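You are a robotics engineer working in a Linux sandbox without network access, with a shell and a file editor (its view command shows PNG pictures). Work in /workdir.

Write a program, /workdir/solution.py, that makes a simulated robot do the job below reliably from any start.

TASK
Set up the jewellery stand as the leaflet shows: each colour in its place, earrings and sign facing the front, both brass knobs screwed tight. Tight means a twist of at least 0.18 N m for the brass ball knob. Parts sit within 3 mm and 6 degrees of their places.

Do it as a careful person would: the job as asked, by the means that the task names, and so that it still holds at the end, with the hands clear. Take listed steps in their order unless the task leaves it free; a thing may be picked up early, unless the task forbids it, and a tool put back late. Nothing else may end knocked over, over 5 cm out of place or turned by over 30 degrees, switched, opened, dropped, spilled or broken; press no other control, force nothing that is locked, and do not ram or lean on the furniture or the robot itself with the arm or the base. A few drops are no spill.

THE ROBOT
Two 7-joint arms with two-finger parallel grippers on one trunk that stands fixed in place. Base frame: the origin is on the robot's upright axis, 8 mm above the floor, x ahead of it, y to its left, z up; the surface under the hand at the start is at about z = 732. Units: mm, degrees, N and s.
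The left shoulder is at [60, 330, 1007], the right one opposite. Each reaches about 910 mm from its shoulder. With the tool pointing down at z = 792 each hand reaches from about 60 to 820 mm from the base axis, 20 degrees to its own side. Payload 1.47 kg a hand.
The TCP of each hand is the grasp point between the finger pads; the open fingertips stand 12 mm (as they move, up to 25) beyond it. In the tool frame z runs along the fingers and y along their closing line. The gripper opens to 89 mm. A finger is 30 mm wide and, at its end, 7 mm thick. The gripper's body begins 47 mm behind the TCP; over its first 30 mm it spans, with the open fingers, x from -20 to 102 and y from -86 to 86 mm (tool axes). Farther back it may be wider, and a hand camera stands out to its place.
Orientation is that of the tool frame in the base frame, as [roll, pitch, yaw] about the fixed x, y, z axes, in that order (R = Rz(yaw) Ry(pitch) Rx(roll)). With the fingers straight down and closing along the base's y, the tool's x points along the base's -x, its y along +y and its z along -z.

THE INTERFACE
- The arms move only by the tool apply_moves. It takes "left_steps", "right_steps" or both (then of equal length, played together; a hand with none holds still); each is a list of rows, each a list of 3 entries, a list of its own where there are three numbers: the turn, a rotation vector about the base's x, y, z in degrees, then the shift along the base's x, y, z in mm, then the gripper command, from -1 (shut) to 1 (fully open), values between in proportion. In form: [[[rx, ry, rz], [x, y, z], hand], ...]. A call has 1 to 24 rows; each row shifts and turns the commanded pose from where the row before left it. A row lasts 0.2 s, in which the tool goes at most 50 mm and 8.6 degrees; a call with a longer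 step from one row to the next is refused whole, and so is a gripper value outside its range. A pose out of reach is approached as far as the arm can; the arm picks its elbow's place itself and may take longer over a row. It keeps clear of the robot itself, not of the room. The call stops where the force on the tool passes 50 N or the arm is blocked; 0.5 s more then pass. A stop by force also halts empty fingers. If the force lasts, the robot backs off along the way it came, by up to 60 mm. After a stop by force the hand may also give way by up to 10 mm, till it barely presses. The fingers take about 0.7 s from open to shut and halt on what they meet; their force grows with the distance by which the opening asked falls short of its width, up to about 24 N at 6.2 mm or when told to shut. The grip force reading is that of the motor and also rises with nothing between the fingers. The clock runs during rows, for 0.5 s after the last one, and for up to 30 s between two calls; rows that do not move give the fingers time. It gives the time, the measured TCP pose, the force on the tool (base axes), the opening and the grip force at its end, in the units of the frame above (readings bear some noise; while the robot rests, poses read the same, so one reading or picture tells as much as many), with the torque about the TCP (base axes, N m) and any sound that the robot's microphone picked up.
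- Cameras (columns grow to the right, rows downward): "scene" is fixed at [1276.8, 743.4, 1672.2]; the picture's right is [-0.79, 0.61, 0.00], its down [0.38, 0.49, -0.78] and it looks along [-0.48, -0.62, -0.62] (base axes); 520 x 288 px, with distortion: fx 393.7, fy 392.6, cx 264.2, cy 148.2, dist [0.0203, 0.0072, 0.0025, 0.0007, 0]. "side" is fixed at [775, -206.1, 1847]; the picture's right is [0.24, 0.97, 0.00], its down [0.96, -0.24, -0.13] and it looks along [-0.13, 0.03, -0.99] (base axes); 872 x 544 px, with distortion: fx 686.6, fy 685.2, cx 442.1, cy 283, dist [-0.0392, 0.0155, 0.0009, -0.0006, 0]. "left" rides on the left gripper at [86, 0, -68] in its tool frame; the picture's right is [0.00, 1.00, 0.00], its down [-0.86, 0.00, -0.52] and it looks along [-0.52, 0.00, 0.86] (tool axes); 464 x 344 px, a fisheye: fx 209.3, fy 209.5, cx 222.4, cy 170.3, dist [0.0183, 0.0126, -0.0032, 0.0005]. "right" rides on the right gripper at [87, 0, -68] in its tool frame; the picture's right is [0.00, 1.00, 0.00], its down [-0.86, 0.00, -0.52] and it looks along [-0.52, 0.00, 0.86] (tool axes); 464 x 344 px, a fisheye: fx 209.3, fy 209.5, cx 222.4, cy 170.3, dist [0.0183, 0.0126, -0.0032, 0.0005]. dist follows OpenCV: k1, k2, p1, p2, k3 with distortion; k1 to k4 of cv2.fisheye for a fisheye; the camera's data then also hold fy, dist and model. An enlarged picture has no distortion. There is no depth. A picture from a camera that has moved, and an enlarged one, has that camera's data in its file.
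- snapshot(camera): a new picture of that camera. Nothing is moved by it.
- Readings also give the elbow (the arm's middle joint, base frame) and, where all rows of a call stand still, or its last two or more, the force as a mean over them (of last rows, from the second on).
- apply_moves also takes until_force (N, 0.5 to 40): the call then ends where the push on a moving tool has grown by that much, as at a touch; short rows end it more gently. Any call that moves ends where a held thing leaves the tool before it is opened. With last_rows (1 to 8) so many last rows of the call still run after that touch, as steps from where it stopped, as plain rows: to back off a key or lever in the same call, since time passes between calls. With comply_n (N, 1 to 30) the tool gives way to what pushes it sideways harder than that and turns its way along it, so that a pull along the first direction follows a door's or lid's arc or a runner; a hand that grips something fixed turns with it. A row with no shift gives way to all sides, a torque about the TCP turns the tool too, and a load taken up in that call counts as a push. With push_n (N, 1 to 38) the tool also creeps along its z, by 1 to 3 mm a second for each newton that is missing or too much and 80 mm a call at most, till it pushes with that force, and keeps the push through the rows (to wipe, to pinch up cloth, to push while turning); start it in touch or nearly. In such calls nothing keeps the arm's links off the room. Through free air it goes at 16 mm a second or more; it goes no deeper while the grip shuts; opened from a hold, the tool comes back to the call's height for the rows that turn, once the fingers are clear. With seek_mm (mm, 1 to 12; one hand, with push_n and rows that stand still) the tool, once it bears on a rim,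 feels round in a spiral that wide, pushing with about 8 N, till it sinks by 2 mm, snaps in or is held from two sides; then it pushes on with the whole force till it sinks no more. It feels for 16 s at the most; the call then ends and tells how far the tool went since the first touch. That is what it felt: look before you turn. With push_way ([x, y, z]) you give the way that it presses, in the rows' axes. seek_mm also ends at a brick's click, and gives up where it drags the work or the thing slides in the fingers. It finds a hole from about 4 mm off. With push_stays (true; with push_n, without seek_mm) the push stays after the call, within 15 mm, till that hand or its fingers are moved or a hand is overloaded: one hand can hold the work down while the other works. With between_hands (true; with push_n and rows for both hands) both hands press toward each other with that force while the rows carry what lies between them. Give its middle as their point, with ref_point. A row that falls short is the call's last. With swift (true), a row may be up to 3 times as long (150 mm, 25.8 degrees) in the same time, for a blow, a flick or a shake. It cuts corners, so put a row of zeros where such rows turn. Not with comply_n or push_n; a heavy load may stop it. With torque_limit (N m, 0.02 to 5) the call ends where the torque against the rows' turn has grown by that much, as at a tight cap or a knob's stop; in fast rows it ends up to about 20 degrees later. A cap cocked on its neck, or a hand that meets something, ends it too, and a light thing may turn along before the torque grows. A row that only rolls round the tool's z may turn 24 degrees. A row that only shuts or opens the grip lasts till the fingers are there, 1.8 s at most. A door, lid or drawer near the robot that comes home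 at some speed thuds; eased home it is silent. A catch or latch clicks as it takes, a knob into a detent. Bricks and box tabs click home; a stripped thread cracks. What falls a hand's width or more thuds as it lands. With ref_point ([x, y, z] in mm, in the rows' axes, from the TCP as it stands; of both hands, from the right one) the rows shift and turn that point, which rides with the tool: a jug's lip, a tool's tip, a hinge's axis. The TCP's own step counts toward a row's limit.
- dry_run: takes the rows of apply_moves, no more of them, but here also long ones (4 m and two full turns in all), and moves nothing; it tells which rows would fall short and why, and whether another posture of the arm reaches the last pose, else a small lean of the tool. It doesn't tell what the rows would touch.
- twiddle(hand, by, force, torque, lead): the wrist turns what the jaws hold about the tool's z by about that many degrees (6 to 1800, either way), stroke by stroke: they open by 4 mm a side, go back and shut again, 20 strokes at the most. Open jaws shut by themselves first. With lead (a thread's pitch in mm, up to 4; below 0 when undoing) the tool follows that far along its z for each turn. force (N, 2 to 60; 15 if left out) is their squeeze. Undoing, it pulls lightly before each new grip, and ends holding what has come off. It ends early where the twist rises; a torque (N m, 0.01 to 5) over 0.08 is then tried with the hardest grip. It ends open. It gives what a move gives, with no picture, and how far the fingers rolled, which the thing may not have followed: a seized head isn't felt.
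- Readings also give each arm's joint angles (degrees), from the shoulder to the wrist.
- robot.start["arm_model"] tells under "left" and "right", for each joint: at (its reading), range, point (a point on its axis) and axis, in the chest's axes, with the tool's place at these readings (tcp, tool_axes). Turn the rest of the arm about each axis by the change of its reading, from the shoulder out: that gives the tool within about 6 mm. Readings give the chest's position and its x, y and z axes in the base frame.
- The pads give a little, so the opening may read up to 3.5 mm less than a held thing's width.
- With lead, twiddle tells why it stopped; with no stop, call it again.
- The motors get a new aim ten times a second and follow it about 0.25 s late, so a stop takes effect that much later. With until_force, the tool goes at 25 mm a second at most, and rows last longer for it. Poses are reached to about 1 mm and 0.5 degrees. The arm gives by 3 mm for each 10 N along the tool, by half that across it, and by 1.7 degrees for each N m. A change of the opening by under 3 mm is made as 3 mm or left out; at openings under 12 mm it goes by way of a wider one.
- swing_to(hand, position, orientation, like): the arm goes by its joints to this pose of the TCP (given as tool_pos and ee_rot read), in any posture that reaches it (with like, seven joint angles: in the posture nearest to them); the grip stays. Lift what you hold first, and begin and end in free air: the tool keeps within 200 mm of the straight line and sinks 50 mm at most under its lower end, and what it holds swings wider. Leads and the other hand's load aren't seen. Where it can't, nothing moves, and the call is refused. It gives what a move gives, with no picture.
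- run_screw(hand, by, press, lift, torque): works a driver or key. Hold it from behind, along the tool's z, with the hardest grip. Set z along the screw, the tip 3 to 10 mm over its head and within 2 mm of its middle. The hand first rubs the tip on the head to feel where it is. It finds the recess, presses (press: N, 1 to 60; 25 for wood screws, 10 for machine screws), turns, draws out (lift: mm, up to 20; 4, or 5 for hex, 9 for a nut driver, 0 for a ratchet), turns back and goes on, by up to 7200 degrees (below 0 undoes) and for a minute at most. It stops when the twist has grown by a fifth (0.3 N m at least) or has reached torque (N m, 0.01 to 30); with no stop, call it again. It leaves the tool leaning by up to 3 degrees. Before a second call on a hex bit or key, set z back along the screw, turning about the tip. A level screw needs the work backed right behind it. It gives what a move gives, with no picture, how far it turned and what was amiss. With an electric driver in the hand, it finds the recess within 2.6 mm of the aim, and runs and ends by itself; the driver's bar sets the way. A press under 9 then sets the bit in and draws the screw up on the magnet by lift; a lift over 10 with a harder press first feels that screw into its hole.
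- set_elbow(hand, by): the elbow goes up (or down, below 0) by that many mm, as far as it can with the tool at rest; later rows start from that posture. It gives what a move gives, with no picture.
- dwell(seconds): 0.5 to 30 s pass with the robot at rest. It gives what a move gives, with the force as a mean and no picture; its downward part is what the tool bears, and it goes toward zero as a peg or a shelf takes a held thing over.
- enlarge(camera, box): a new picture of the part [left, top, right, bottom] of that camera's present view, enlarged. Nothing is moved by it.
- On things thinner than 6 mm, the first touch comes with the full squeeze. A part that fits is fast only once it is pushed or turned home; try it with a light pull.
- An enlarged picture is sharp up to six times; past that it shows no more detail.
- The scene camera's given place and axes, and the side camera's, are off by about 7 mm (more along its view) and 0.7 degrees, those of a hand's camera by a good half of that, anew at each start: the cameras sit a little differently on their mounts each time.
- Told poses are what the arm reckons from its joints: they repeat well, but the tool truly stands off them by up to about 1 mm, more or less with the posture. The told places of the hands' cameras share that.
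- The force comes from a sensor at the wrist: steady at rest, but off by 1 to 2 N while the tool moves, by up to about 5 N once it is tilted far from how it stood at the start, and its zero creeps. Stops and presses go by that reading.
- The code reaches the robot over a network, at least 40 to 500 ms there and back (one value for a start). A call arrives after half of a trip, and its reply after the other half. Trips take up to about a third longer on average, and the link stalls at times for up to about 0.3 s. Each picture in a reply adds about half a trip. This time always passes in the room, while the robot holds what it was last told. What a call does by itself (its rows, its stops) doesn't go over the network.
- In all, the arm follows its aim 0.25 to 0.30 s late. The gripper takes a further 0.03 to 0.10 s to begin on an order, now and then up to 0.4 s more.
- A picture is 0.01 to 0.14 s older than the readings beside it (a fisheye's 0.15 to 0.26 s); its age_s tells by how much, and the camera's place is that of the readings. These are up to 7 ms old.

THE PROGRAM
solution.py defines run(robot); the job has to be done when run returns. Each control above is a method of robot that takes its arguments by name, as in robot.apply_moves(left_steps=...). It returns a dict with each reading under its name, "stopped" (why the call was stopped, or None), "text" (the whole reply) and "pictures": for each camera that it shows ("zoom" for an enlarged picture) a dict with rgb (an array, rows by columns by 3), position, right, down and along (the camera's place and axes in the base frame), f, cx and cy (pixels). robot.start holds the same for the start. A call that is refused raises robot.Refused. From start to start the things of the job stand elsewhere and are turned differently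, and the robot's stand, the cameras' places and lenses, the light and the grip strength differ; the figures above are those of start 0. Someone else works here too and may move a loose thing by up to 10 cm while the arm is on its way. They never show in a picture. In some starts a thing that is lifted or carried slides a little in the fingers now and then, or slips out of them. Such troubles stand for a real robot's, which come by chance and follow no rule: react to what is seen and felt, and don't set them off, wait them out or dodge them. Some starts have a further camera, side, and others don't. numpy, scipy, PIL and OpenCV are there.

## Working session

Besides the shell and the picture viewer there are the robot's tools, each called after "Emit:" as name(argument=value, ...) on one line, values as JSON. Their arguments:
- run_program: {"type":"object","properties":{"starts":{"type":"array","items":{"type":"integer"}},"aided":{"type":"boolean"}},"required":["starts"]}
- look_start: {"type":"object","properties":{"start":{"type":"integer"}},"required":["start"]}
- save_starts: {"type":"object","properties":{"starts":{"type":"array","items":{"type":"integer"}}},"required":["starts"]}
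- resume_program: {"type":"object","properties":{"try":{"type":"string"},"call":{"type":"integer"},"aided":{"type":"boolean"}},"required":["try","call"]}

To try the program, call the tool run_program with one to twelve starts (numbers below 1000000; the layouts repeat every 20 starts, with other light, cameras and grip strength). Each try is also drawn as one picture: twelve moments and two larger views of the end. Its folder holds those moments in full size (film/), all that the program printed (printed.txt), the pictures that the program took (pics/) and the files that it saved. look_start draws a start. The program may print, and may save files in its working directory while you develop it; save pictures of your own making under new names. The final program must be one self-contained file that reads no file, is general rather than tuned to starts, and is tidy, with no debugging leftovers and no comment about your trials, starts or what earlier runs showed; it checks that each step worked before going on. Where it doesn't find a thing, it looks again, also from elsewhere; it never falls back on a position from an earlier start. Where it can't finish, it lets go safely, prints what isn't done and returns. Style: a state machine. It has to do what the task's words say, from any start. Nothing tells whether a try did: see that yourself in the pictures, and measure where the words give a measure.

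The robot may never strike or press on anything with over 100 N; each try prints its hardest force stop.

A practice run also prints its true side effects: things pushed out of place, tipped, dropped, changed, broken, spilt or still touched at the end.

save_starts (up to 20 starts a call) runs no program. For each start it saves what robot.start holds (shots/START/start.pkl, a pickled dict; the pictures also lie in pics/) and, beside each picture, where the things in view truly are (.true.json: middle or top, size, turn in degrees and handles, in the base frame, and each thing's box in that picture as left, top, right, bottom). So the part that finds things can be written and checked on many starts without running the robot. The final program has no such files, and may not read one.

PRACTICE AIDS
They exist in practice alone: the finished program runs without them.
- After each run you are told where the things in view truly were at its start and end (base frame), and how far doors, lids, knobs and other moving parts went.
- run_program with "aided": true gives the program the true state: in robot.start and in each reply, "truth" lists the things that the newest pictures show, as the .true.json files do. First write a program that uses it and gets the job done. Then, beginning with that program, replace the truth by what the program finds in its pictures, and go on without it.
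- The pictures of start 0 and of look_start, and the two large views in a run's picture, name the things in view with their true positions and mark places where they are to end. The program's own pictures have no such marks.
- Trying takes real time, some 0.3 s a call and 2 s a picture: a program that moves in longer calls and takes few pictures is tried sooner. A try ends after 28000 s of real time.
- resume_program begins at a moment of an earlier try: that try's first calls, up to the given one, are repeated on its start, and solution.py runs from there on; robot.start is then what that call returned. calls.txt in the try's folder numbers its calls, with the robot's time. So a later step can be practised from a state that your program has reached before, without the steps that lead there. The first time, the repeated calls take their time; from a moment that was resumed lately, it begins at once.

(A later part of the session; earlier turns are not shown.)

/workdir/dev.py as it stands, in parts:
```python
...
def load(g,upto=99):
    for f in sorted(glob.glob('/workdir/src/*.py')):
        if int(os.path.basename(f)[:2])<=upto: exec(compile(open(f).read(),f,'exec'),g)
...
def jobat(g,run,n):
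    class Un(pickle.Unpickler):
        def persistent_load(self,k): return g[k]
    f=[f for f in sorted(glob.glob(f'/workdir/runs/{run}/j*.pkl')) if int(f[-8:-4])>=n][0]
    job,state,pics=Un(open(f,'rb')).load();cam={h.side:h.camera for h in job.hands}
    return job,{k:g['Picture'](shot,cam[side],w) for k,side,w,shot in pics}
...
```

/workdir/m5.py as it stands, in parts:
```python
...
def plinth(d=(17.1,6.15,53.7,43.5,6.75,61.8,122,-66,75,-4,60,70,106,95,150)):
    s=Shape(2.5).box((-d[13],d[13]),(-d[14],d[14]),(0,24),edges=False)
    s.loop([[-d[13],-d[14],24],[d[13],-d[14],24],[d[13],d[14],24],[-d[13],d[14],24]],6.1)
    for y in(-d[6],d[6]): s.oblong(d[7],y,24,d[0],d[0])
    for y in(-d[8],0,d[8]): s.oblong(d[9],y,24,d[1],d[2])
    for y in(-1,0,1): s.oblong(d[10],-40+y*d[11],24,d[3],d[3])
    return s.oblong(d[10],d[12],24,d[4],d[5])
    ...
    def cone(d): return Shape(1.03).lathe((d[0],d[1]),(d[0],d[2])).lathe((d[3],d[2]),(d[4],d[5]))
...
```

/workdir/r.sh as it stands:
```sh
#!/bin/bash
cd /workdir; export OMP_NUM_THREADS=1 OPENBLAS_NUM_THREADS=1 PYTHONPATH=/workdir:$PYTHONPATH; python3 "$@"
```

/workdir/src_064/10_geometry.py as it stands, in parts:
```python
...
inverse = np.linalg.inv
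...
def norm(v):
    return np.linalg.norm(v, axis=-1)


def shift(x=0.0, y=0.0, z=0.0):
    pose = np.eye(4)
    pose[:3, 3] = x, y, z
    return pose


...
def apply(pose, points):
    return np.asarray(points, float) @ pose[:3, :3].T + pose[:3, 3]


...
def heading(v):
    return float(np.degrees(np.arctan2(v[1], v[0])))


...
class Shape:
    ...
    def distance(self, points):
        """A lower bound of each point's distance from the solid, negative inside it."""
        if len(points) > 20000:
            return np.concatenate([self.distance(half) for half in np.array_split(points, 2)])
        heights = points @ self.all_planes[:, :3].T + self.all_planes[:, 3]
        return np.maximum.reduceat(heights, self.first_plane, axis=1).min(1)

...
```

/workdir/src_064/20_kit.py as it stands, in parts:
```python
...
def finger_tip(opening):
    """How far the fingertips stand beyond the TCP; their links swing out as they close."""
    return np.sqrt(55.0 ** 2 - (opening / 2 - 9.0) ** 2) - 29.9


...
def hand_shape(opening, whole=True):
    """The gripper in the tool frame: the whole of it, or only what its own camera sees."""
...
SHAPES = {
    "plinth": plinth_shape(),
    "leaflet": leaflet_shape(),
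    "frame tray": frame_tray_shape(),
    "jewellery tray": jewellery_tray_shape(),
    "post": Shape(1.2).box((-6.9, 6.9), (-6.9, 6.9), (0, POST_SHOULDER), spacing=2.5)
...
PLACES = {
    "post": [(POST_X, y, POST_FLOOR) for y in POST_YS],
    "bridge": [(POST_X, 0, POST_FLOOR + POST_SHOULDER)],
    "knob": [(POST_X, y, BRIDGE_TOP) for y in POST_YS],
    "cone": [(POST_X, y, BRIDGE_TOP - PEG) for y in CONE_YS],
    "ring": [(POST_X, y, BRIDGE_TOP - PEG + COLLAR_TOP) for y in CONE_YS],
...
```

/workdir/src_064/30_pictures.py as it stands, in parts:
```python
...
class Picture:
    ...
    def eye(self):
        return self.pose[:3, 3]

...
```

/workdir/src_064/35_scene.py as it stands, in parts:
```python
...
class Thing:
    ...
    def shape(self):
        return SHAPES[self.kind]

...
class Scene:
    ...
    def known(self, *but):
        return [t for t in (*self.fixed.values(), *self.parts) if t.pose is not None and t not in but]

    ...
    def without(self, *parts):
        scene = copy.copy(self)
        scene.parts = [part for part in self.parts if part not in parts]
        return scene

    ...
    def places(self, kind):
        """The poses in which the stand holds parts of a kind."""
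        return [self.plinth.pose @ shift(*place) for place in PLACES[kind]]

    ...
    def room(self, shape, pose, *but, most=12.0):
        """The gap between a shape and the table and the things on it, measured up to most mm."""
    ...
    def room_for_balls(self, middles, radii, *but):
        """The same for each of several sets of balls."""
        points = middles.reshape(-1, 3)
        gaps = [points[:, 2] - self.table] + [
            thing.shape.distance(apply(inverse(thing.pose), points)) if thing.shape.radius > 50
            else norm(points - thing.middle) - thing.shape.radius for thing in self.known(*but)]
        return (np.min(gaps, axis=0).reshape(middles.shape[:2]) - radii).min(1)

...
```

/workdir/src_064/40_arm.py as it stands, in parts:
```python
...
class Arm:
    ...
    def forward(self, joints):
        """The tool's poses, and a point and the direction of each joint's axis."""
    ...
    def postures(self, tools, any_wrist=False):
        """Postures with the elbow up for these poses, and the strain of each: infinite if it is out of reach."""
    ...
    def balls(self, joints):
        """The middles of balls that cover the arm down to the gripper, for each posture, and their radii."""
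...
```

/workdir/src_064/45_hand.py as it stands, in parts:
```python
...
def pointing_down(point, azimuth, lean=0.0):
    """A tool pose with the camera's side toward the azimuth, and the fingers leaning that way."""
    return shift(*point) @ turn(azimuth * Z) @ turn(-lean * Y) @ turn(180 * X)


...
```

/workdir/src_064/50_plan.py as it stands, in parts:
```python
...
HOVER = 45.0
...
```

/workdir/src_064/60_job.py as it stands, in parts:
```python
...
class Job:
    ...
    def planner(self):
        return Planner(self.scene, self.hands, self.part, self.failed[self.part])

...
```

```bash
cd /workdir && P=runs/064_start367/pics; python3 mo.py 4 380 $P/920_zoom.png $P/922_zoom.png $P/924_zoom.png $P/926_zoom.png $P/929_zoom.png $P/931_zoom.png $P/933_zoom.png $P/935_zoom.png; sed -n 1,150p src/30_pictures.py; grep -n "COLOURS" -A14 src/20_kit.py | head -60
```

```text
# ---------------------------------------------------------------------------
# Pictures, and fitting shapes to their edges
# ---------------------------------------------------------------------------


def told_pose(shot):
    pose = shift(*shot["position"])
    pose[:3, :3] = Rotation.from_matrix(np.c_[shot["right"], shot["down"], shot["along"]]).as_matrix()
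    return pose


class Camera:
    """A hand camera: its place on the tool as told and as measured, its arm's bias, its colour cast and its lens."""

    def __init__(self, shot, tool):
        self.told = inverse(tool) @ told_pose(shot)
        self.mount, self.bias = self.told.copy(), np.zeros(3)
        self.gains = np.ones(3, np.float32)
        self.wide = Picture(shot, self)


class Picture:
    """A picture of a hand camera. Blockers are the (shape, pose) pairs of whatever may stand in its view."""

    def __init__(self, shot, camera, opening=OPEN):
        self.camera, self.opening, self.aim = camera, opening, np.eye(4)
        self.told_tool = told_pose(shot) @ inverse(camera.told)
        self.develop(shot)

    def develop(self, shot):
        self.shot, self.tints = shot, {}
        self.rgb = cv2.GaussianBlur(np.asarray(shot["rgb"], np.float32), (0, 0), 0.7)
        self.size = np.array(self.rgb.shape[1::-1])
        self.slopes = [cv2.Sobel(self.rgb, -1, dx, 1 - dx, scale=1 / 8) for dx in (1, 0)]
        lit = (self.rgb.min(2) > 8) & (self.rgb.max(2) < 250)
        self.grain = max(0.3, float(np.median(norm(self.slopes[0])[lit])) if lit.any() else 0)

    @property
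    def tool(self):
        return shift(*self.camera.bias) @ self.told_tool

    @property
    def pose(self):
        return self.tool @ self.camera.mount @ self.aim

    @property
    def eye(self):
        return self.pose[:3, 3]

    def lens(self, points):
        """Pixels of points given in the camera's frame."""
        shot = self.shot
        if shot.get("model") == "fisheye":
            off_axis = np.maximum(norm(points[..., :2]), 1e-9)
            theta = np.arctan2(off_axis, points[..., 2])
            scale = theta * np.polyval([*shot["dist"][::-1], 1], np.minimum(theta, 1.6) ** 2) / off_axis
        else:
            scale = 1 / np.maximum(points[..., 2], 1.0)
        return points[..., :2] * scale[..., None] * [shot["f"], shot.get("fy", shot["f"])] + [shot["cx"], shot["cy"]]

    def project(self, points):
        return self.lens(apply(inverse(self.pose), points))

    def covers(self, pixels, border=3):
        inside = ((pixels >= border) & (pixels <= self.size - 1 - border)).all(-1)
        if self.shot.get("model") == "fisheye":
            inside &= norm(pixels - [self.shot["cx"], self.shot["cy"]]) < 1.08 * self.shot["f"]
        return inside

    def ray(self, pixel):
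        shot = self.shot
        flat = (np.asarray(pixel, float) - [shot["cx"], shot["cy"]]) / [shot["f"], shot.get("fy", shot["f"])]
        if shot.get("model") == "fisheye":
            theta = np.linspace(0, 1.5, 200)
            bent = theta * np.polyval([*shot["dist"][::-1], 1], theta ** 2)
            flat = unit(flat) * np.tan(np.interp(norm(flat), bent, theta))[..., None]
        return unit(np.insert(flat, 2, 1, axis=-1)) @ self.pose[:3, :3].T

    def at_height(self, ray, z):
        return self.eye + ray * (z - self.eye[2]) / min(ray[2], -0.05)

    def scale(self, point):
        """Pixels for each mm at a point."""
        across = unit(np.cross(point - self.eye, self.pose[:3, 1]))
        return max(0.05, float(norm(self.project(point + across) - self.project(point))))

    def free(self, points, blockers):
        """Which of the points are in the picture and hidden by nothing."""
        seen = self.covers(self.project(points))
        if not seen.any():
            return seen
        eye, middle = self.eye, points.mean(0)
        spread, line = norm(points - middle).max(), unit(middle - eye)
        for grown, group in ((1.0, [(hand_shape(round(self.opening), False), self.tool)]), (-0.5, blockers)):
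            for shape, pose in group:
                if norm(np.cross(apply(pose, shape.middle) - eye, line)) < 1.3 * spread + shape.radius:
                    back = inverse(pose)
                    seen[seen] = ~shape.hides(apply(back, points[seen]), apply(back, eye), grown)
        return seen

    def outline(self, shape, pose, blockers):
        """The visible edge points of a shape: in its own frame, as pixels, and their normals."""
        to_camera = inverse(self.pose) @ pose
        eye = inverse(to_camera)[:3, 3]
        points, tangents = shape.edges(eye)
        seen = ~shape.hides(points, eye, -0.12) & (np.abs((unit(points - eye) * tangents).sum(1)) < 0.97)
        points, tangents = points[seen], tangents[seen]
        if blockers is None:
            seen = self.covers(self.lens(apply(to_camera, points)))
        else:
            seen = self.free(apply(pose, points), blockers)
        points, tangents = points[seen], tangents[seen]
        pixels = self.lens(apply(to_camera, points))
        along = unit(self.lens(apply(to_camera, points + 0.1 * tangents)) - pixels)
        return points, pixels, along[:, ::-1] * [1, -1]

    def silhouette(self, shape, pose, border):
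        """A mask of the pixels that a shape covers, and the pixel at the mask's upper left corner."""
        pieces = [self.project(apply(pose, corners)) for corners in shape.corners]
        corner = np.floor(np.clip(np.vstack(pieces).min(0), -self.size, self.size)).astype(int) - border
        size = np.clip(np.vstack(pieces).max(0), corner, 2 * self.size).astype(int) + border + 2 - corner
        mask = np.zeros(size[::-1], np.uint8)
        for pixels in pieces:
            cv2.fillConvexPoly(mask, cv2.convexHull(np.int32(8 * np.clip(pixels - corner, -1e4, 1e4))), 1, shift=3)
        return mask, corner

    def tint(self, colour):
        """How well each pixel matches a colour (0 to 1)."""
        if colour not in self.tints:
            hue, saturation, value = cv2.split(cv2.cvtColor(self.rgb * self.camera.gains, cv2.COLOR_RGB2HSV))
            saturation = saturation * np.clip((254 - self.rgb.min(2)) / 20, 0, 1)
            wanted, tolerance, least, most = COLOURS[colour]
            match = np.clip(2.5 - 2 * np.abs((hue - wanted + 180) % 360 - 180) / tolerance, 0, 1)
            match *= np.clip(0.5 + np.minimum(saturation - least, most - saturation) / 0.07, 0, 1)
            if colour == "black":
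                match *= np.clip(4.5 - 5 * value / np.median(value), 0, 1)
            self.tints[colour] = match.astype(np.float32)
        return self.tints[colour]

    def patch(self, colour, point, radius):
        """The convex outline of the patch of a colour that covers most of what is within a radius of a point."""
        labels = cv2.connectedComponents(np.uint8(cv2.blur(self.tint(colour), (3, 3)) > 0.5))[1]
        near = norm(np.dstack(np.indices(labels.shape)[::-1]) - self.project(point)) < radius * self.scale(point)
        label = np.bincount(labels[near & (labels > 0)], minlength=1).argmax()
        return cv2.convexHull(np.float32(np.argwhere(labels == label)[:, ::-1])) if label else None

    def from_above(self, middle, half, cell):
        """The picture redrawn on the level plane round a point, with pixels of cell mm."""
        result, count = copy.copy(self), int(half / cell)
        looking_down = shift(*self.eye) @ turn(180 * X)
19:LEAFLET_COLOURS = {
20-    "ring": ("gold", "red", "teal"),
21-    "card": ("pink", "blue", "yellow"),
22-    "pad": ("green", "purple", "orange"),
23-}
24-
25-# Hue, its tolerance, and the range of saturation, in light that makes the trays neutral.
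26:COLOURS = {
27-    "gold": (44, 14, 0.22, 1.1), "walnut": (23, 10, 0.22, 0.62), "orange": (25, 10, 0.55, 1.1),
28-    "yellow": (48, 12, 0.4, 1.1), "green": (132, 16, 0.3, 1.1), "teal": (176, 18, 0.1, 1.1),
29-    "blue": (213, 16, 0.16, 1.1), "purple": (274, 20, 0.22, 1.1), "pink": (355, 20, 0.11, 0.5),
30-    "red": (359, 10, 0.33, 1.1), "grey": (0, 999, -1, 0.1), "black": (0, 999, -1, 0.3),
31-    "cream": (0, 999, -1, 0.16), "tinged": (0, 999, -1, 0.45),
32-}
33-
34-
35-def finger_tip(opening):
36-    """How far the fingertips stand beyond the TCP; their links swing out as they close."""
37-    return np.sqrt(55.0 ** 2 - (opening / 2 - 9.0) ** 2) - 29.9
38-
39-
40-@functools.lru_cache(maxsize=None)
```

View /workdir/v/a.png

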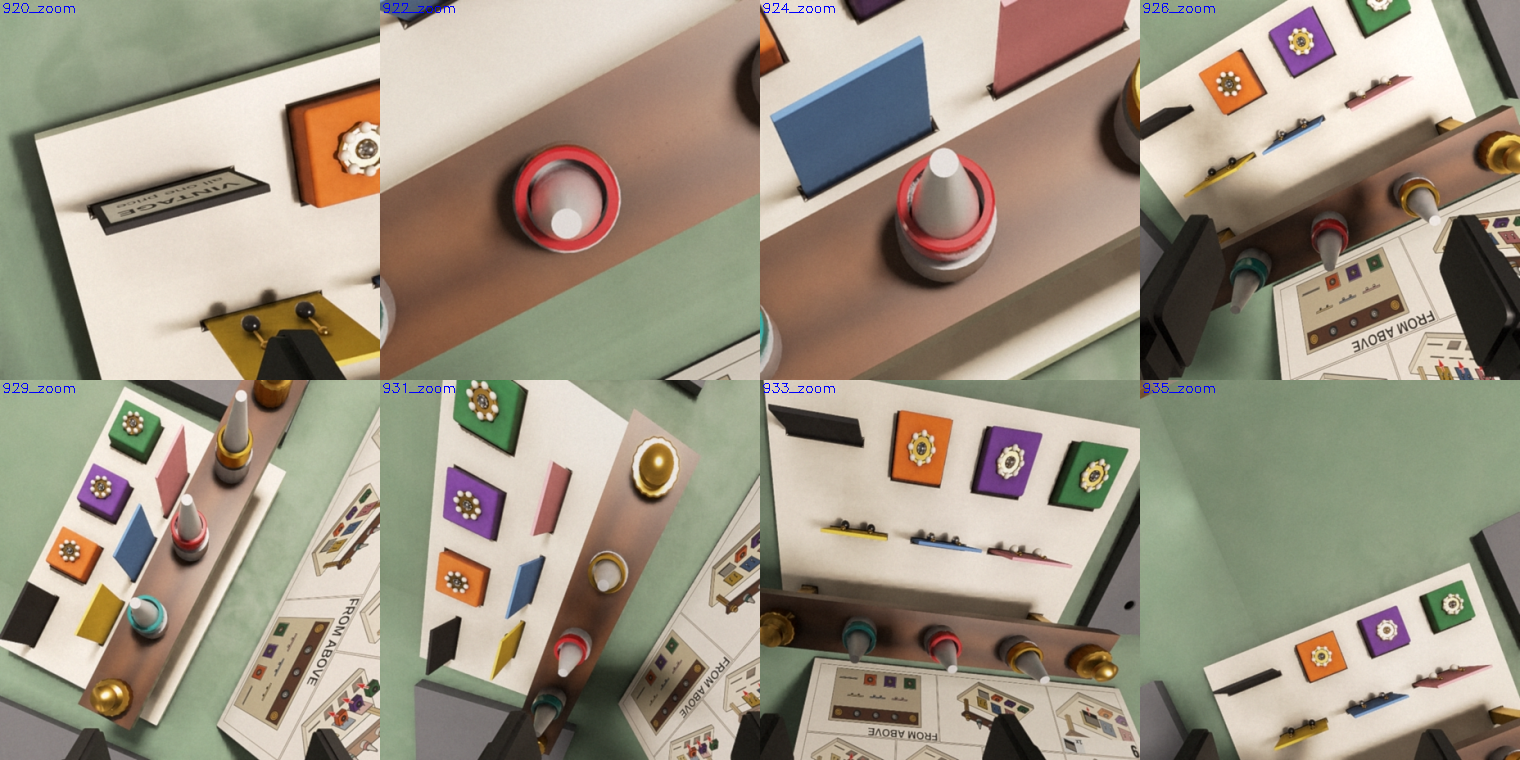

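```bash
cd /workdir && cat tools.py | head -40; grep -n '"ring"\|"cone"' src/20_kit.py; cat > m85.py <<'E'
from dev import *
load(globals())
sc=Scene();sc.plinth.pose=np.eye(4)
ring=[p for p in sc.parts if p.kind=='ring'][1];cone=sc.places('cone')[1];pl=sc.places('ring')[1]
print(pl[:3,3]-cone[:3,3])
for dz in (1,0,-1,-2,-3):
  row=[]
  for dx in (0,.5,1,1.5,2,3,4):
    pose=shift(dx,0,dz)@pl
    pts=apply(pose,ring.shape.middle+0.8*(ring.shape.points-ring.shape.middle))
    row.append((SHAPES['cone'].distance(apply(inverse(cone),pts))<0).mean())
  print(dz,np.array(row))
E
./r.sh m85.py; cat runs/064_start367/pics/922_zoom.json | head -40
```

```text
import numpy as np, cv2, json, glob, pickle
def montage(ims, cols, out, sz=None):
    ims=[cv2.imread(i) if isinstance(i,str) else i for i in ims]
    if sz: ims=[cv2.resize(i,sz,interpolation=cv2.INTER_AREA if i.shape[1]>sz[0] else cv2.INTER_CUBIC) for i in ims]
    h=max(i.shape[0] for i in ims); w=max(i.shape[1] for i in ims)
    rows=(len(ims)+cols-1)//cols
    M=np.zeros((rows*h,cols*w,3),np.uint8)
    for k,i in enumerate(ims):
        if i.ndim==2: i=np.dstack([i]*3)
        M[k//cols*h:k//cols*h+i.shape[0],k%cols*w:k%cols*w+i.shape[1]]=i
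    cv2.imwrite(out,M)
def truth(s):
    T={}
    for f in sorted(glob.glob(f'shots/{s}/pics/*.true.json')):
        for t in json.load(open(f))['things']:
            T[(t['name'],tuple(t['centre']))]=t
    return [T[k] for k in sorted(T)]
from scipy.spatial.transform import Rotation as Rot
from scipy.optimize import least_squares
def loadpic(f):
    p=json.load(open(f.replace('.png','.json')))
    p={k:(np.array(v) if isinstance(v,list) else v) for k,v in p.items()}
    p['rgb']=cv2.imread(f)[:,:,::-1].copy(); return p
def pproj(p,X):
    X=np.atleast_2d(X)-p['position'];z=X@p['along']
    return np.c_[p['f']*(X@p['right'])/z+p['cx'],p.get('fy',p['f'])*(X@p['down'])/z+p['cy']]
def pray(p,uv):
    uv=np.atleast_2d(uv).astype(float)
    return np.outer((uv[:,0]-p['cx'])/p['f'],p['right'])+np.outer((uv[:,1]-p['cy'])/p.get('fy',p['f']),p['down'])+p['along']
def pback(p,uv,z):
    d=pray(p,uv);return p['position']+d*((z-p['position'][2])/d[:,2])[:,None]
def tri(obs):
    A=np.zeros((3,3));b=np.zeros(3)
    for p,uv in obs:
        d=pray(p,uv)[0];d/=np.linalg.norm(d);M=np.eye(3)-np.outer(d,d);A+=M;b+=M@p['position']
    return np.linalg.solve(A,b)
20:    "ring": ("gold", "red", "teal"),
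167:    "cone": Shape(1.5).lathe((12.5, PEG), (12.5, COLLAR_TOP)).lathe((8.25, COLLAR_TOP), (3, 53))
169:    "ring": ring_shape(),
177:SYMMETRY = {"post": 90, "bridge": 180, "knob": 0, "cone": 0, "ring": 0, "card": 360, "pad": 90, "sign": 360}
184:    "cone": ((0, 0), (106, 360)),
185:    "ring": ((0, 0), (90, 180)),
190:STANDING, SLOTTED = ("knob", "ring", "pad"), ("card", "sign")
199:    "cone": [(POST_X, y, BRIDGE_TOP - PEG) for y in CONE_YS],
200:    "ring": [(POST_X, y, BRIDGE_TOP - PEG + COLLAR_TOP) for y in CONE_YS],
206:FITS = {"post": ("plinth", 14, 4), "bridge": ("plinth", 21, 4), "knob": ("post", 9, 7.2), "cone": ("bridge", PEG, 3.5),
207:        "ring": ("cone", 33, 6), "card": ("plinth", 13, 6), "pad": ("plinth", 5, 2.5), "sign": ("plinth", 13, 6)}
211:    "cone": [(POST_X, y, TRAY_TOP - PEG) for y in TRAY_CONE_YS + TRAY_POST_YS],
[ 0.  0. 20.]
1 [0.22 0.24 0.22 0.22 0.27 0.32 0.33]
0 [0.22 0.28 0.24 0.27 0.28 0.34 0.34]
-1 [0.22 0.3  0.31 0.37 0.39 0.46 0.48]
-2 [0.57 0.6  0.6  0.6  0.62 0.66 0.59]
-3 [0.72 0.63 0.61 0.61 0.64 0.68 0.6 ]
{"position": [650.8, -19.7, 1089.1], "right": [-0.5034, -0.864, 0.002], "down": [-0.8292, 0.4838, 0.2798], "along": [-0.2427, 0.1392, -0.9601], "f": 1218.8, "cx": 233.3, "cy": 419.4, "age_s": 0.205}
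```

```bash
cd /workdir && cat > m85.py <<'E'
from dev import *
load(globals())
sc=Scene();sc.plinth.pose=np.eye(4)
for k in PLACES:
    for p,pl in zip([p for p in sc.parts if p.kind==k],sc.places(k)): p.pose=pl
for k in PLACES:
    t=[p for p in sc.parts if p.kind==k][0]
    worst={}
    for dz in (2,0,-2,-3):
      for dx in (0,1,2,3):
        pose=shift(dx,0,dz)@t.pose
        pts=apply(pose,t.shape.middle+0.8*(t.shape.points-t.shape.middle))
        for o in sc.known(t,*sc.boards):
            v=(o.shape.distance(apply(inverse(o.pose),pts))<0).mean()
            if v>worst.get(o.kind,(0,))[0]: worst[o.kind]=(round(v,2),dz,dx)
    print(k,worst)
E
./r.sh m85.py
```

```text
post {'bridge': (np.float64(0.07), -3, 3)}
bridge {'knob': (np.float64(0.01), 2, 3), 'cone': (np.float64(0.04), 2, 0)}
knob {}
cone {'bridge': (np.float64(0.09), 2, 0), 'ring': (np.float64(0.28), 0, 0)}
ring {'cone': (np.float64(0.72), -3, 0)}
card {}
pad {}
sign {}
```

```bash
cd /workdir; cat src/45_hand.py
```

```text
# ---------------------------------------------------------------------------
# The hands: moving, gripping and looking
# ---------------------------------------------------------------------------

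ROWS_PER_CALL, SETTLING_ROWS = 24, 3
HIGH = 1130.0


class Setback(Exception):
    """A step has not worked out; the job goes on from a fresh look."""


def pointing_down(point, azimuth, lean=0.0):
    """A tool pose with the camera's side toward the azimuth, and the fingers leaning that way."""
    return shift(*point) @ turn(azimuth * Z) @ turn(-lean * Y) @ turn(180 * X)


def straight(start, end, step=30.0):
    """The poses on a straight line, without the first, at most step mm apart."""
    count = int(max(norm(end[:3, 3] - start[:3, 3]) / step, norm(turn_between(start, end)) / 6)) + 1
    return [blend(start, end, share) for share in np.arange(1, count + 1) / count]


class Link:
    """The robot, with its latest readings."""

    def __init__(self, robot):
        self.robot, self.readings = robot, dict(robot.start)

    def call(self, name, **arguments):
        try:
            reply = getattr(self.robot, name)(**arguments)
        except self.robot.Refused as refusal:
            raise Setback(f"{name} was refused: {refusal}") from refusal
        self.readings.update(reply)
        return reply


class Hand:
    def __init__(self, link, scene, side):
        self.link, self.scene, self.side, self.sign = link, scene, side, 1 if side == "left" else -1
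        self.arm, self.camera = Arm(link.readings, side), None
        shot = link.readings["pictures"].get(side) or link.call("snapshot", camera=side)["pictures"][side]
        self.camera = Camera(shot, self.tool)
        self.rest = pointing_down([400, 600 * self.sign, HIGH - 60], 30 * self.sign, 5)
        self.other = None
        self.aim, self.command = self.tool, 1.0
        self.tare = 0.0  # The push that the wrist reads in free air, as it does when the hand leans far.
        self.held, self.grip, self.width = None, None, 0.0

    def reading(self, name):
        return np.array(self.link.readings[f"{self.side}_{name}"], float)

    @property
    def tool(self):
        pose = shift(*self.reading("tool_pos") + (self.camera.bias if self.camera else 0))
        pose[:3, :3] = Rotation.from_euler("xyz", self.reading("ee_rot"), degrees=True).as_matrix()
        return pose

    @property
    def opening(self):
        return float(np.clip(self.reading("grip_width"), 0, OPEN))

    @property
    def weight(self):
        return -self.reading("force")[2]

    @property
    def twisted(self):
        """Whether the elbow has crept far to one side, as it does over many moves."""
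        _, pitch, swivel = np.abs(self.reading("joint angles")[:3])
        return swivel * max(0.2, np.sin(np.radians(pitch))) > 18

    def call(self, name, **arguments):
        reply = self.link.call(name, **arguments)
        if self.held:
            self.held.pose = self.tool @ self.grip
        if name not in ("snapshot", "enlarge"):
            self.aim = self.tool
        return reply

    def move(self, path, **options):
        """Go through a list of poses, one in each row. Returns why the robot stopped short, or None."""
        rows = [[turn_between(a, b).tolist(), (b - a)[:3, 3].tolist(), self.command]
                for a, b in zip([self.aim, *path], path)]
        for first in range(0, len(rows), ROWS_PER_CALL):
            steps = {f"{self.side}_steps": rows[first:first + ROWS_PER_CALL]}
            stopped = self.call("apply_moves", **steps, **options)["stopped"]
            if self.held and (self.opening < min(3, 0.4 * self.width) or "left the tool" in (stopped or "")):
                lost, self.held = self.held, None
                lost.pose = shift(z=-self.scene.gap_below(lost.shape, lost.pose)) @ lost.pose
                lost.doubtful = lost.kind in SLOTTED
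                raise Setback(f"the {lost} has slipped out of the fingers")
            if stopped:
                return stopped
        if "push_n" not in options and norm((path[-1] - self.tool)[:3, 3]) < 2:
            self.aim = blend(path[-1], self.tool, 0.5)  # The joints stick a little, so a reading is only half believed.
        return None

    def go(self, path):
        """Move through free air."""
        stopped = self.move(path)
        if stopped:
            raise Setback(f"the {self.side} arm was stopped: {stopped}")

    def lower_to(self, tool):
        """Come straight down to a pose, feeling for anything in the way. Returns the height that is left."""
        top = max(0, (self.aim - tool)[2, 3])
        first, *others = [shift(z=z) @ tool for z in (*range(302, 13, -8), 8, 4, 1.5, 0, 0) if z <= top]
        self.move(straight(self.aim, first) + others, until_force=5)
        return (self.tool - tool)[2, 3]

    def descend(self, tool):
        if self.lower_to(tool) > 2:
            raise Setback("the fingers have met something on their way down")

    def twist(self, axis_point):
        """The torque (N m) with which the fingers turn something clockwise about an upright axis."""
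        lever = (self.tool[:3, 3] - axis_point) / 1000
        return (self.reading("wrist_torque") + np.cross(lever, self.reading("force")))[2]

    def weigh(self):
        """The weight that the hand bears at rest, which reads more exactly than right after a move."""
        self.go([self.aim] * SETTLING_ROWS)
        return self.weight

    def press(self, depth, force):
        """Sink by about a depth until the tool bears down with a force, giving way to the sides."""
        self.slide([self.aim] * min(ROWS_PER_CALL, int(8 + depth / 2.5)), force, comply_n=1)

    def slide(self, path, force, **options):
        """Go along a level path while bearing down with a force."""
        self.move(path, push_n=force + self.tare, push_way=[0, 0, -1], **options)

    def rise(self, height):
        start = self.aim
        self.go([shift(z=min(z, height)) @ start for z in (2, 6, *np.arange(14, height + 12 * SETTLING_ROWS, 12))])

    def open(self, width):
        """Bring the fingers to an opening; whatever they hold is let go."""
        command = float(np.clip(2 * width / OPEN - 1, -1, 1))
        if abs(command - self.command) > 0.02:
            self.command, self.held = command, None
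            self.go([self.aim] * 2)

    def shut(self, width):
        """Shut the fingers. Returns whether they have met something of about that width."""
        self.open(0)
        return max(0.3 * width, width - 4) < self.opening < width + 4

    def pinch(self, part, width):
        """Take hold of a part. Returns whether that has worked."""
        if self.shut(width):
            grip = inverse(self.tool) @ part.pose
            self.held, self.width = part, self.opening
            self.grip = shift(y=-apply(grip, part.shape.middle * Z)[1]) @ grip
        return self.held is not None

    def lift(self, height, own_weight):
        """Lift the held part and return True, or put it back if it slides far or brings something else along."""
        for risen, step in ((6, 6), (height, height - 6)):
            self.rise(step)
            if self.weight > own_weight + 3 or self.opening < self.width - 4:
                self.press(risen, 3)
                self.open(self.width + 8)
                return False
        return True

    def regrip(self, picture):
        """Measure how the held part sits in the fingers. Returns whether it has slid."""
        part, tool, solids = self.held, self.tool, self.scene.solids(self.held)
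        line_of_sight = turn(swing(Z, unit(apply(self.grip, part.shape.middle) - CAMERA_PLACE)))

        def fitted(tilt, reach, spreads):
            def pose_of(values):
                slide = shift(*apply(line_of_sight, values[:3])) @ turn(values[3:] + tilt * Y, 15 * Z)
                return tool @ slide @ self.grip

            return pose_of(adjust([(picture, part.shape, pose_of, solids)], spreads, reach))

        def evidence(pose):
            """Only edges that run across the picture speak for a slide; a long or upward one needs more of them."""
            matches, normals = edge_matches(picture, part.shape, pose, solids)
            way = norm(apply(pose, part.shape.cloud) - apply(snug, part.shape.cloud)).max()
            rise = (apply(pose, part.shape.middle) - apply(snug, part.shape.middle))[2]
            belief = np.interp(way, [0, 1.5, 30], [1, 0.75, 0.35]) * np.interp(rise, [1.5, 6], [1, 0.5])
            return belief * matches.sum() / max(len(matches), 1) * (matches @ normals[:, 1] ** 2)

        snug = fitted(0, 2.5, [0.3, 0.3, 0.3, 1, 0.15, 1])
        slid = [fitted(tilt, reach, [6, 1, depth, 1, 8, 1])
                for tilt in both_ways((8, 16, 26)) for reach, depth in ((4, 0.3), (4, 6), (10, 6))]
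        pose = max([snug, *slid], key=evidence)
        moved = norm(apply(pose, part.shape.middle) - part.middle) > 3 or angle(pose[:3, 2], part.pose[:3, 2]) > 4
        part.pose, self.grip = pose, inverse(tool) @ pose
        return moved

    def withdraw(self):
        """Set down whatever the hand holds, let go, and rise clear."""
        if self.held:
            self.lower_to(shift(z=-max(0, self.scene.gap_below(self.held.shape, self.held.pose))) @ self.aim)
        if self.command < -0.9 and self.opening > 1:
            self.open(self.opening + 12)
        self.held = None
        if self.room(self.tool, self.opening) < 10:
            self.rise(HOVER)

    def room(self, tool, opening):
        """The gap between the scene and the hand, with what it holds, at a pose."""
        gap = self.scene.room(hand_shape(round(opening)), tool, self.held)
        return min(gap, self.scene.room(self.held.shape, tool @ self.grip, self.held)) if self.held else gap

    def sweep_room(self, tool, *openings):
        """The same, at its least, while the fingers go from one opening to another."""
        return min(self.room(tool, opening) for opening in np.linspace(*openings, 5))

    def hover(self, tool, opening):
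        """Set the fingers, where they can sweep nothing along, and go to above a pose."""
        height = next(z for z in itertools.count(0, 15)
                      if self.sweep_room(shift(z=z) @ self.tool, self.opening, opening) > 3)
        if height:
            self.rise(height)
        self.open(opening)
        self.travel(shift(z=HOVER) @ tool)
        self.clear_elbow(tool)

    def raise_elbow(self):
        """Raise the elbow, and let the tool come to rest again."""
        self.call("set_elbow", hand=self.side, by=150)
        self.call("dwell", seconds=0.6)

    def clear_elbow(self, tool):
        """Raise the elbow if the arm would come near something on its way to a pose. Returns whether it is clear."""
        def gap():
            postures = self.arm.follow(self.reading("joint angles"), straight(self.tool, tool))
            return 0 if postures is None else self.scene.room_for_balls(*self.arm.balls(postures), self.held).min()

        if gap() < 12:
            self.raise_elbow()
        return gap() > -3

    def passable(self, path, caution):
        """Whether the arm can follow a path and keeps clear of the scene, the more so the greater the caution."""
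        postures = self.arm.follow(self.reading("joint angles"), path)
        if postures is None:
            return False
        middles, radii = self.arm.balls(np.vstack([self.reading("joint angles"), postures]))
        gaps = self.scene.room_for_balls(middles, radii, self.held)
        if gaps.min() < min(5.0, gaps[0] - 1):
            return False
        poses = [self.tool, *path]
        ends = [(pose[:3, 3], self.room(pose, self.opening)) for pose in (poses[0], poses[-1])]
        for pose in (pose for a, b in zip(poses, path) for pose in straight(a, b, 14.0)):
            needed = min(9 * caution, *(gap - 1 + 0.15 * caution ** 2 * norm(pose[:3, 3] - end) for end, gap in ends))
            if self.room(pose, self.opening) < needed:
                return False
        return True

    def routes(self, goal):
        """Paths to a pose, lowest first: up, across as the joints go, and down. The wrist may turn early or late."""
        start = self.tool
        if norm((goal - start)[:3, 3]) < 80 and norm(turn_between(start, goal)) < 25:
            yield straight(start, goal)
        levels = min(start[2, 3], goal[2, 3]) + np.array([0, 20, 45, 75, 110, 150, 200, 260, 330])
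        for lead, level in itertools.product((0, 0.7, -0.7), levels):
            tops = []
            for end in (start, goal):
                inward = unit((self.arm.shoulder - end[:3, 3]) * [1, 1, 0])
                above = shift(z=max(0, level - end[2, 3])) @ end
                postures, strains = self.arm.postures([shift(*by * inward) @ above for by in (0, 10, 25, 50, 100, 170)])
                tops.append(postures[np.argmax(strains < np.inf)])
            halfway = tops[0] + (tops[1] - tops[0]) * (1 + lead * np.sign(np.arange(7) - 3.5)) / 2
            across = self.arm.forward(np.r_[np.linspace(tops[0], halfway, 120), np.linspace(halfway, tops[1], 120)])[0]
            length = np.cumsum([max(norm((b - a)[:3, 3]) / (32 if self.held else 42), norm(turn_between(a, b)) / 6.5)
                                for a, b in zip(across, across[1:])])
            steps = np.flatnonzero(np.diff(np.floor(length), prepend=0))
            yield straight(start, across[0]) + list(across[steps]) + [across[-1]] + straight(across[-1], goal)

    def try_travel(self, goal):
        """Go to a pose if there is a clear path to it. Returns whether there was one."""
        if goal is not self.rest:
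            self.other.park()
            if self.twisted and not self.held:
                self.park()
        for _ in range(2):
            for caution, path in itertools.product((1.0, 0.3), self.routes(goal)):
                if self.passable(path, caution):
                    self.go(path + [goal] * SETTLING_ROWS)
                    self.tare = float(np.clip(-self.weight, 0, 5))
                    return True
            self.raise_elbow()
        return False

    def travel(self, goal):
        if not self.try_travel(goal):
            raise Setback(f"the {self.side} arm finds no clear way")

    def park(self):
        if norm((self.rest - self.tool)[:3, 3]) > 70 or self.twisted:
            self.try_travel(self.rest)
            self.unfold()

    def unfold(self):
        """From any posture: rise above everything on the table, and swing to the place of rest."""
        self.move(straight(self.tool, shift(z=max(0, HIGH - self.tool[2, 3])) @ self.tool))
        above = shift(z=HIGH - self.rest[2, 3]) @ self.rest
        self.call("swing_to", hand=self.side, position=above[:3, 3].tolist(),
                  orientation=Rotation.from_matrix(above[:3, :3]).as_euler("xyz", degrees=True).tolist(),
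                  like=self.arm.postures(above)[0][0].tolist())

    def snapshot(self):
        return Picture(self.call("snapshot", camera=self.side)["pictures"][self.side], self.camera, self.opening)

    def zoom(self, point, radius):
        """An enlarged picture of what lies within a radius of a point."""
        wide, seen = self.camera.wide, apply(inverse(self.tool @ self.camera.mount), point)
        half = np.clip(wide.shot["f"] * np.arctan(radius / norm(seen)), 24, 0.4 * wide.size.min())
        middle = np.clip(wide.lens(seen), half, wide.size - half)
        reply = self.call("enlarge", camera=self.side, box=[*(middle - half).tolist(), *(middle + half).tolist()])
        return Picture(reply["pictures"]["zoom"], self.camera, self.opening)

    def viewpoints(self, point, distance, earlier, part):
        """Poses from which the camera sees a point from another side than the earlier pictures, the best first."""
        azimuth = heading(point - self.arm.shoulder)
        sides = np.array([turn(bearing * Z)[:3, :3] @ turn(slant * Y)[:3, 2]
                          for slant in (8, 20, 32, 45) for bearing in range(0, 360, 30)])
        targets = point + np.vstack([circle(8, 6, 6), [[0, 0, 6]]])
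        tools, costs = [], []
        for side in sides:
            eye = point + distance * side
            hidden = np.any([shape.hides(apply(inverse(pose), targets), apply(inverse(pose), eye))
                             for shape, pose in self.scene.solids(part)], axis=0).mean()
            cost = (8 * hidden + abs(angle(side, Z) - 24) / 15
                    + sum(max(0, 32 - angle(side, picture.eye - point)) / 5 for picture in earlier))
            if part and part.doubtful and abs(part.pose[2, 0]) < 0.5:
                cost += angle(side, part.pose[:3, 0]) / 3
            for twist, lean in itertools.product((-70, -35, 0, 35, 70), (0, 15, 30, 45)):
                tool = pointing_down(eye, azimuth + twist, lean) @ shift(*-self.camera.mount[:3, 3])
                off_centre = angle((tool @ self.camera.mount)[:3, :3] @ [0, -0.15, 1], -side)
                if off_centre < 24:
                    tools.append(tool)
                    costs.append(cost + (off_centre / 18) ** 2 + norm(turn_between(self.tool, tool)) / 150)
        postures, strains = self.arm.postures(tools)
        costs = np.where(self.scene.room_for_balls(*self.arm.balls(postures)) > 25, costs + strains, np.inf)
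        for index in np.argsort(costs)[:np.isfinite(costs).sum()]:
            if tools[index][2, 3] > self.scene.table + 90 and self.sweep_room(tools[index], 0, OPEN) >= 12:
                yield tools[index]
```

```bash
cd /workdir && cat > m86.py <<'E'
from dev import *
load(globals())
job,_=jobat(globals(),'058_start326',666);job.failed.clear();P=job.planner();sc=job.scene.without(job.part)
place=job.place(job.step);print(place[:3,3],heading(place[:3,0]),sc.table)
for h in job.hands:
  for side in (0,180):
   for height,below in ((58,8),(61,5)):
    for aside in (-16,-12,-8,-4,0,4,8,12,16,20):
      row=[]
      for lean in list(range(-46,-20,3))+list(range(22,47,3)):
        sine, cosine = np.sin(np.radians(lean)), np.cos(np.radians(lean));tip=finger_tip(2.4)
        depth = (below - 12.7 * abs(sine) - aside * sine - 3 * (1 - cosine)) / cosine
        tool = place@shift(z=height)@pointing_down([0, 0, 0], heading(X) - 90 + side, lean) @ shift(-aside, 0, depth - tip)
        st=norm(tool[:3,3]+HOVER*Z-247*tool[:3,2]-h.arm.shoulder)
        J,S=h.arm.postures([tool,shift(z=HOVER)@tool])
        st=norm(h.arm.forward(J)[1][:,4]-h.arm.shoulder)
        if st[1]>645: continue
        pad = np.array(list(itertools.product(np.arange(-14.5, 15), [2.4 / 2 - 0.6], tip - np.arange(0.5, 38))))
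        area=(SHAPES['card'].distance(apply(inverse(place)@tool, pad)) < 0).sum()
        gap=min(sc.room(hand_shape(13),shift(z=z)@tool) for z in (0,4,25,45));ag=sc.room_for_balls(*h.arm.balls(J))[0]
        if gap>-1 and ag>0: row.append('L%d s%.0f g%.1f a%.0f A%d'%(lean,st[1],gap,ag,area))
      if row: print(h.side,side,height,aside,' | '.join(row))
E
./r.sh m86.py
```

```text
[740.44  30.   752.96] 9.369674265437672 741.9572598471749
left 0 58 -8 L25 s624 g-0.6 a42 A277
left 0 58 -4 L22 s628 g-0.3 a39 A293 | L25 s622 g-0.3 a44 A277
left 0 58 0 L22 s626 g0.6 a42 A293 | L25 s620 g-0.3 a46 A277
left 0 58 4 L22 s624 g0.2 a44 A293
left 0 61 -16 L31 s617 g0.3 a47 A88 | L34 s612 g0.9 a51 A84 | L37 s608 g0.9 a53 A81
left 0 61 -12 L25 s626 g0.2 a41 A97 | L28 s620 g1.4 a46 A92 | L31 s615 g2.3 a50 A88 | L34 s610 g0.8 a54 A84
left 0 61 -8 L22 s630 g1.4 a38 A107 | L25 s624 g2.5 a43 A97 | L28 s618 g2.8 a48 A92 | L31 s613 g1.0 a52 A88
left 0 61 -4 L22 s628 g3.0 a41 A107 | L25 s622 g3.2 a45 A97 | L28 s617 g0.8 a50 A92
left 0 61 0 L22 s626 g3.0 a43 A107 | L25 s620 g1.1 a48 A97 | L28 s615 g-0.2 a52 A92
left 0 61 4 L22 s624 g2.8 a45 A107 | L25 s618 g1.2 a50 A97 | L28 s613 g-0.5 a55 A92
left 0 61 8 L22 s622 g2.1 a47 A106 | L25 s617 g1.2 a52 A94 | L28 s611 g-0.6 a56 A85
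left 0 61 12 L22 s621 g1.4 a49 A76 | L25 s615 g1.1 a54 A63
left 0 61 16 L22 s619 g1.4 a51 A46
left 0 61 20 L22 s617 g-0.7 a54 A24
left 180 58 -4 L-22 s624 g0.2 a44 A293
left 180 58 0 L-25 s620 g-0.3 a46 A277 | L-22 s626 g0.6 a42 A293
left 180 58 4 L-25 s622 g-0.3 a44 A277 | L-22 s628 g-0.3 a39 A293
left 180 58 8 L-25 s624 g-0.6 a42 A277
left 180 61 -16 L-22 s619 g1.4 a51 A46
left 180 61 -12 L-25 s615 g1.1 a54 A63 | L-22 s621 g1.4 a49 A76
left 180 61 -8 L-28 s611 g-0.6 a56 A85 | L-25 s617 g1.2 a52 A94 | L-22 s623 g2.1 a47 A106
left 180 61 -4 L-28 s613 g-0.5 a55 A92 | L-25 s618 g1.2 a50 A97 | L-22 s624 g2.8 a45 A107
left 180 61 0 L-28 s615 g-0.2 a52 A92 | L-25 s620 g1.1 a48 A97 | L-22 s626 g3.0 a43 A107
left 180 61 4 L-28 s617 g0.8 a50 A92 | L-25 s622 g3.2 a45 A97 | L-22 s628 g3.0 a41 A107
left 180 61 8 L-31 s613 g1.0 a52 A88 | L-28 s618 g2.8 a48 A92 | L-25 s624 g2.5 a43 A97 | L-22 s630 g1.4 a38 A107
left 180 61 12 L-34 s611 g0.8 a54 A84 | L-31 s615 g2.3 a50 A88 | L-28 s620 g1.4 a45 A92 | L-25 s626 g0.2 a41 A97
left 180 61 16 L-37 s608 g0.9 a53 A81 | L-34 s612 g0.9 a51 A84 | L-31 s617 g0.3 a47 A88
left 180 61 20 L-40 s606 g-0.3 a51 A78
right 0 61 -4 L28 s639 g0.8 a0 A92
right 0 61 0 L28 s639 g-0.2 a1 A92
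right 0 61 4 L25 s639 g1.2 a1 A97 | L28 s639 g-0.5 a2 A92
right 0 61 8 L25 s639 g1.2 a2 A94 | L28 s639 g-0.6 a2 A85
right 0 61 12 L22 s639 g1.4 a0 A76 | L25 s639 g1.1 a2 A63
right 0 61 16 L22 s639 g1.4 a1 A46
right 0 61 20 L22 s639 g-0.7 a2 A24
right 180 61 -16 L-22 s639 g1.4 a1 A46
right 180 61 -12 L-25 s639 g1.1 a2 A63 | L-22 s639 g1.4 a0 A76
right 180 61 -8 L-28 s639 g-0.6 a2 A85 | L-25 s639 g1.2 a2 A94
right 180 61 -4 L-28 s639 g-0.5 a2 A92 | L-25 s639 g1.2 a1 A97
right 180 61 0 L-28 s639 g-0.2 a1 A92
right 180 61 4 L-28 s639 g0.8 a0 A92
```

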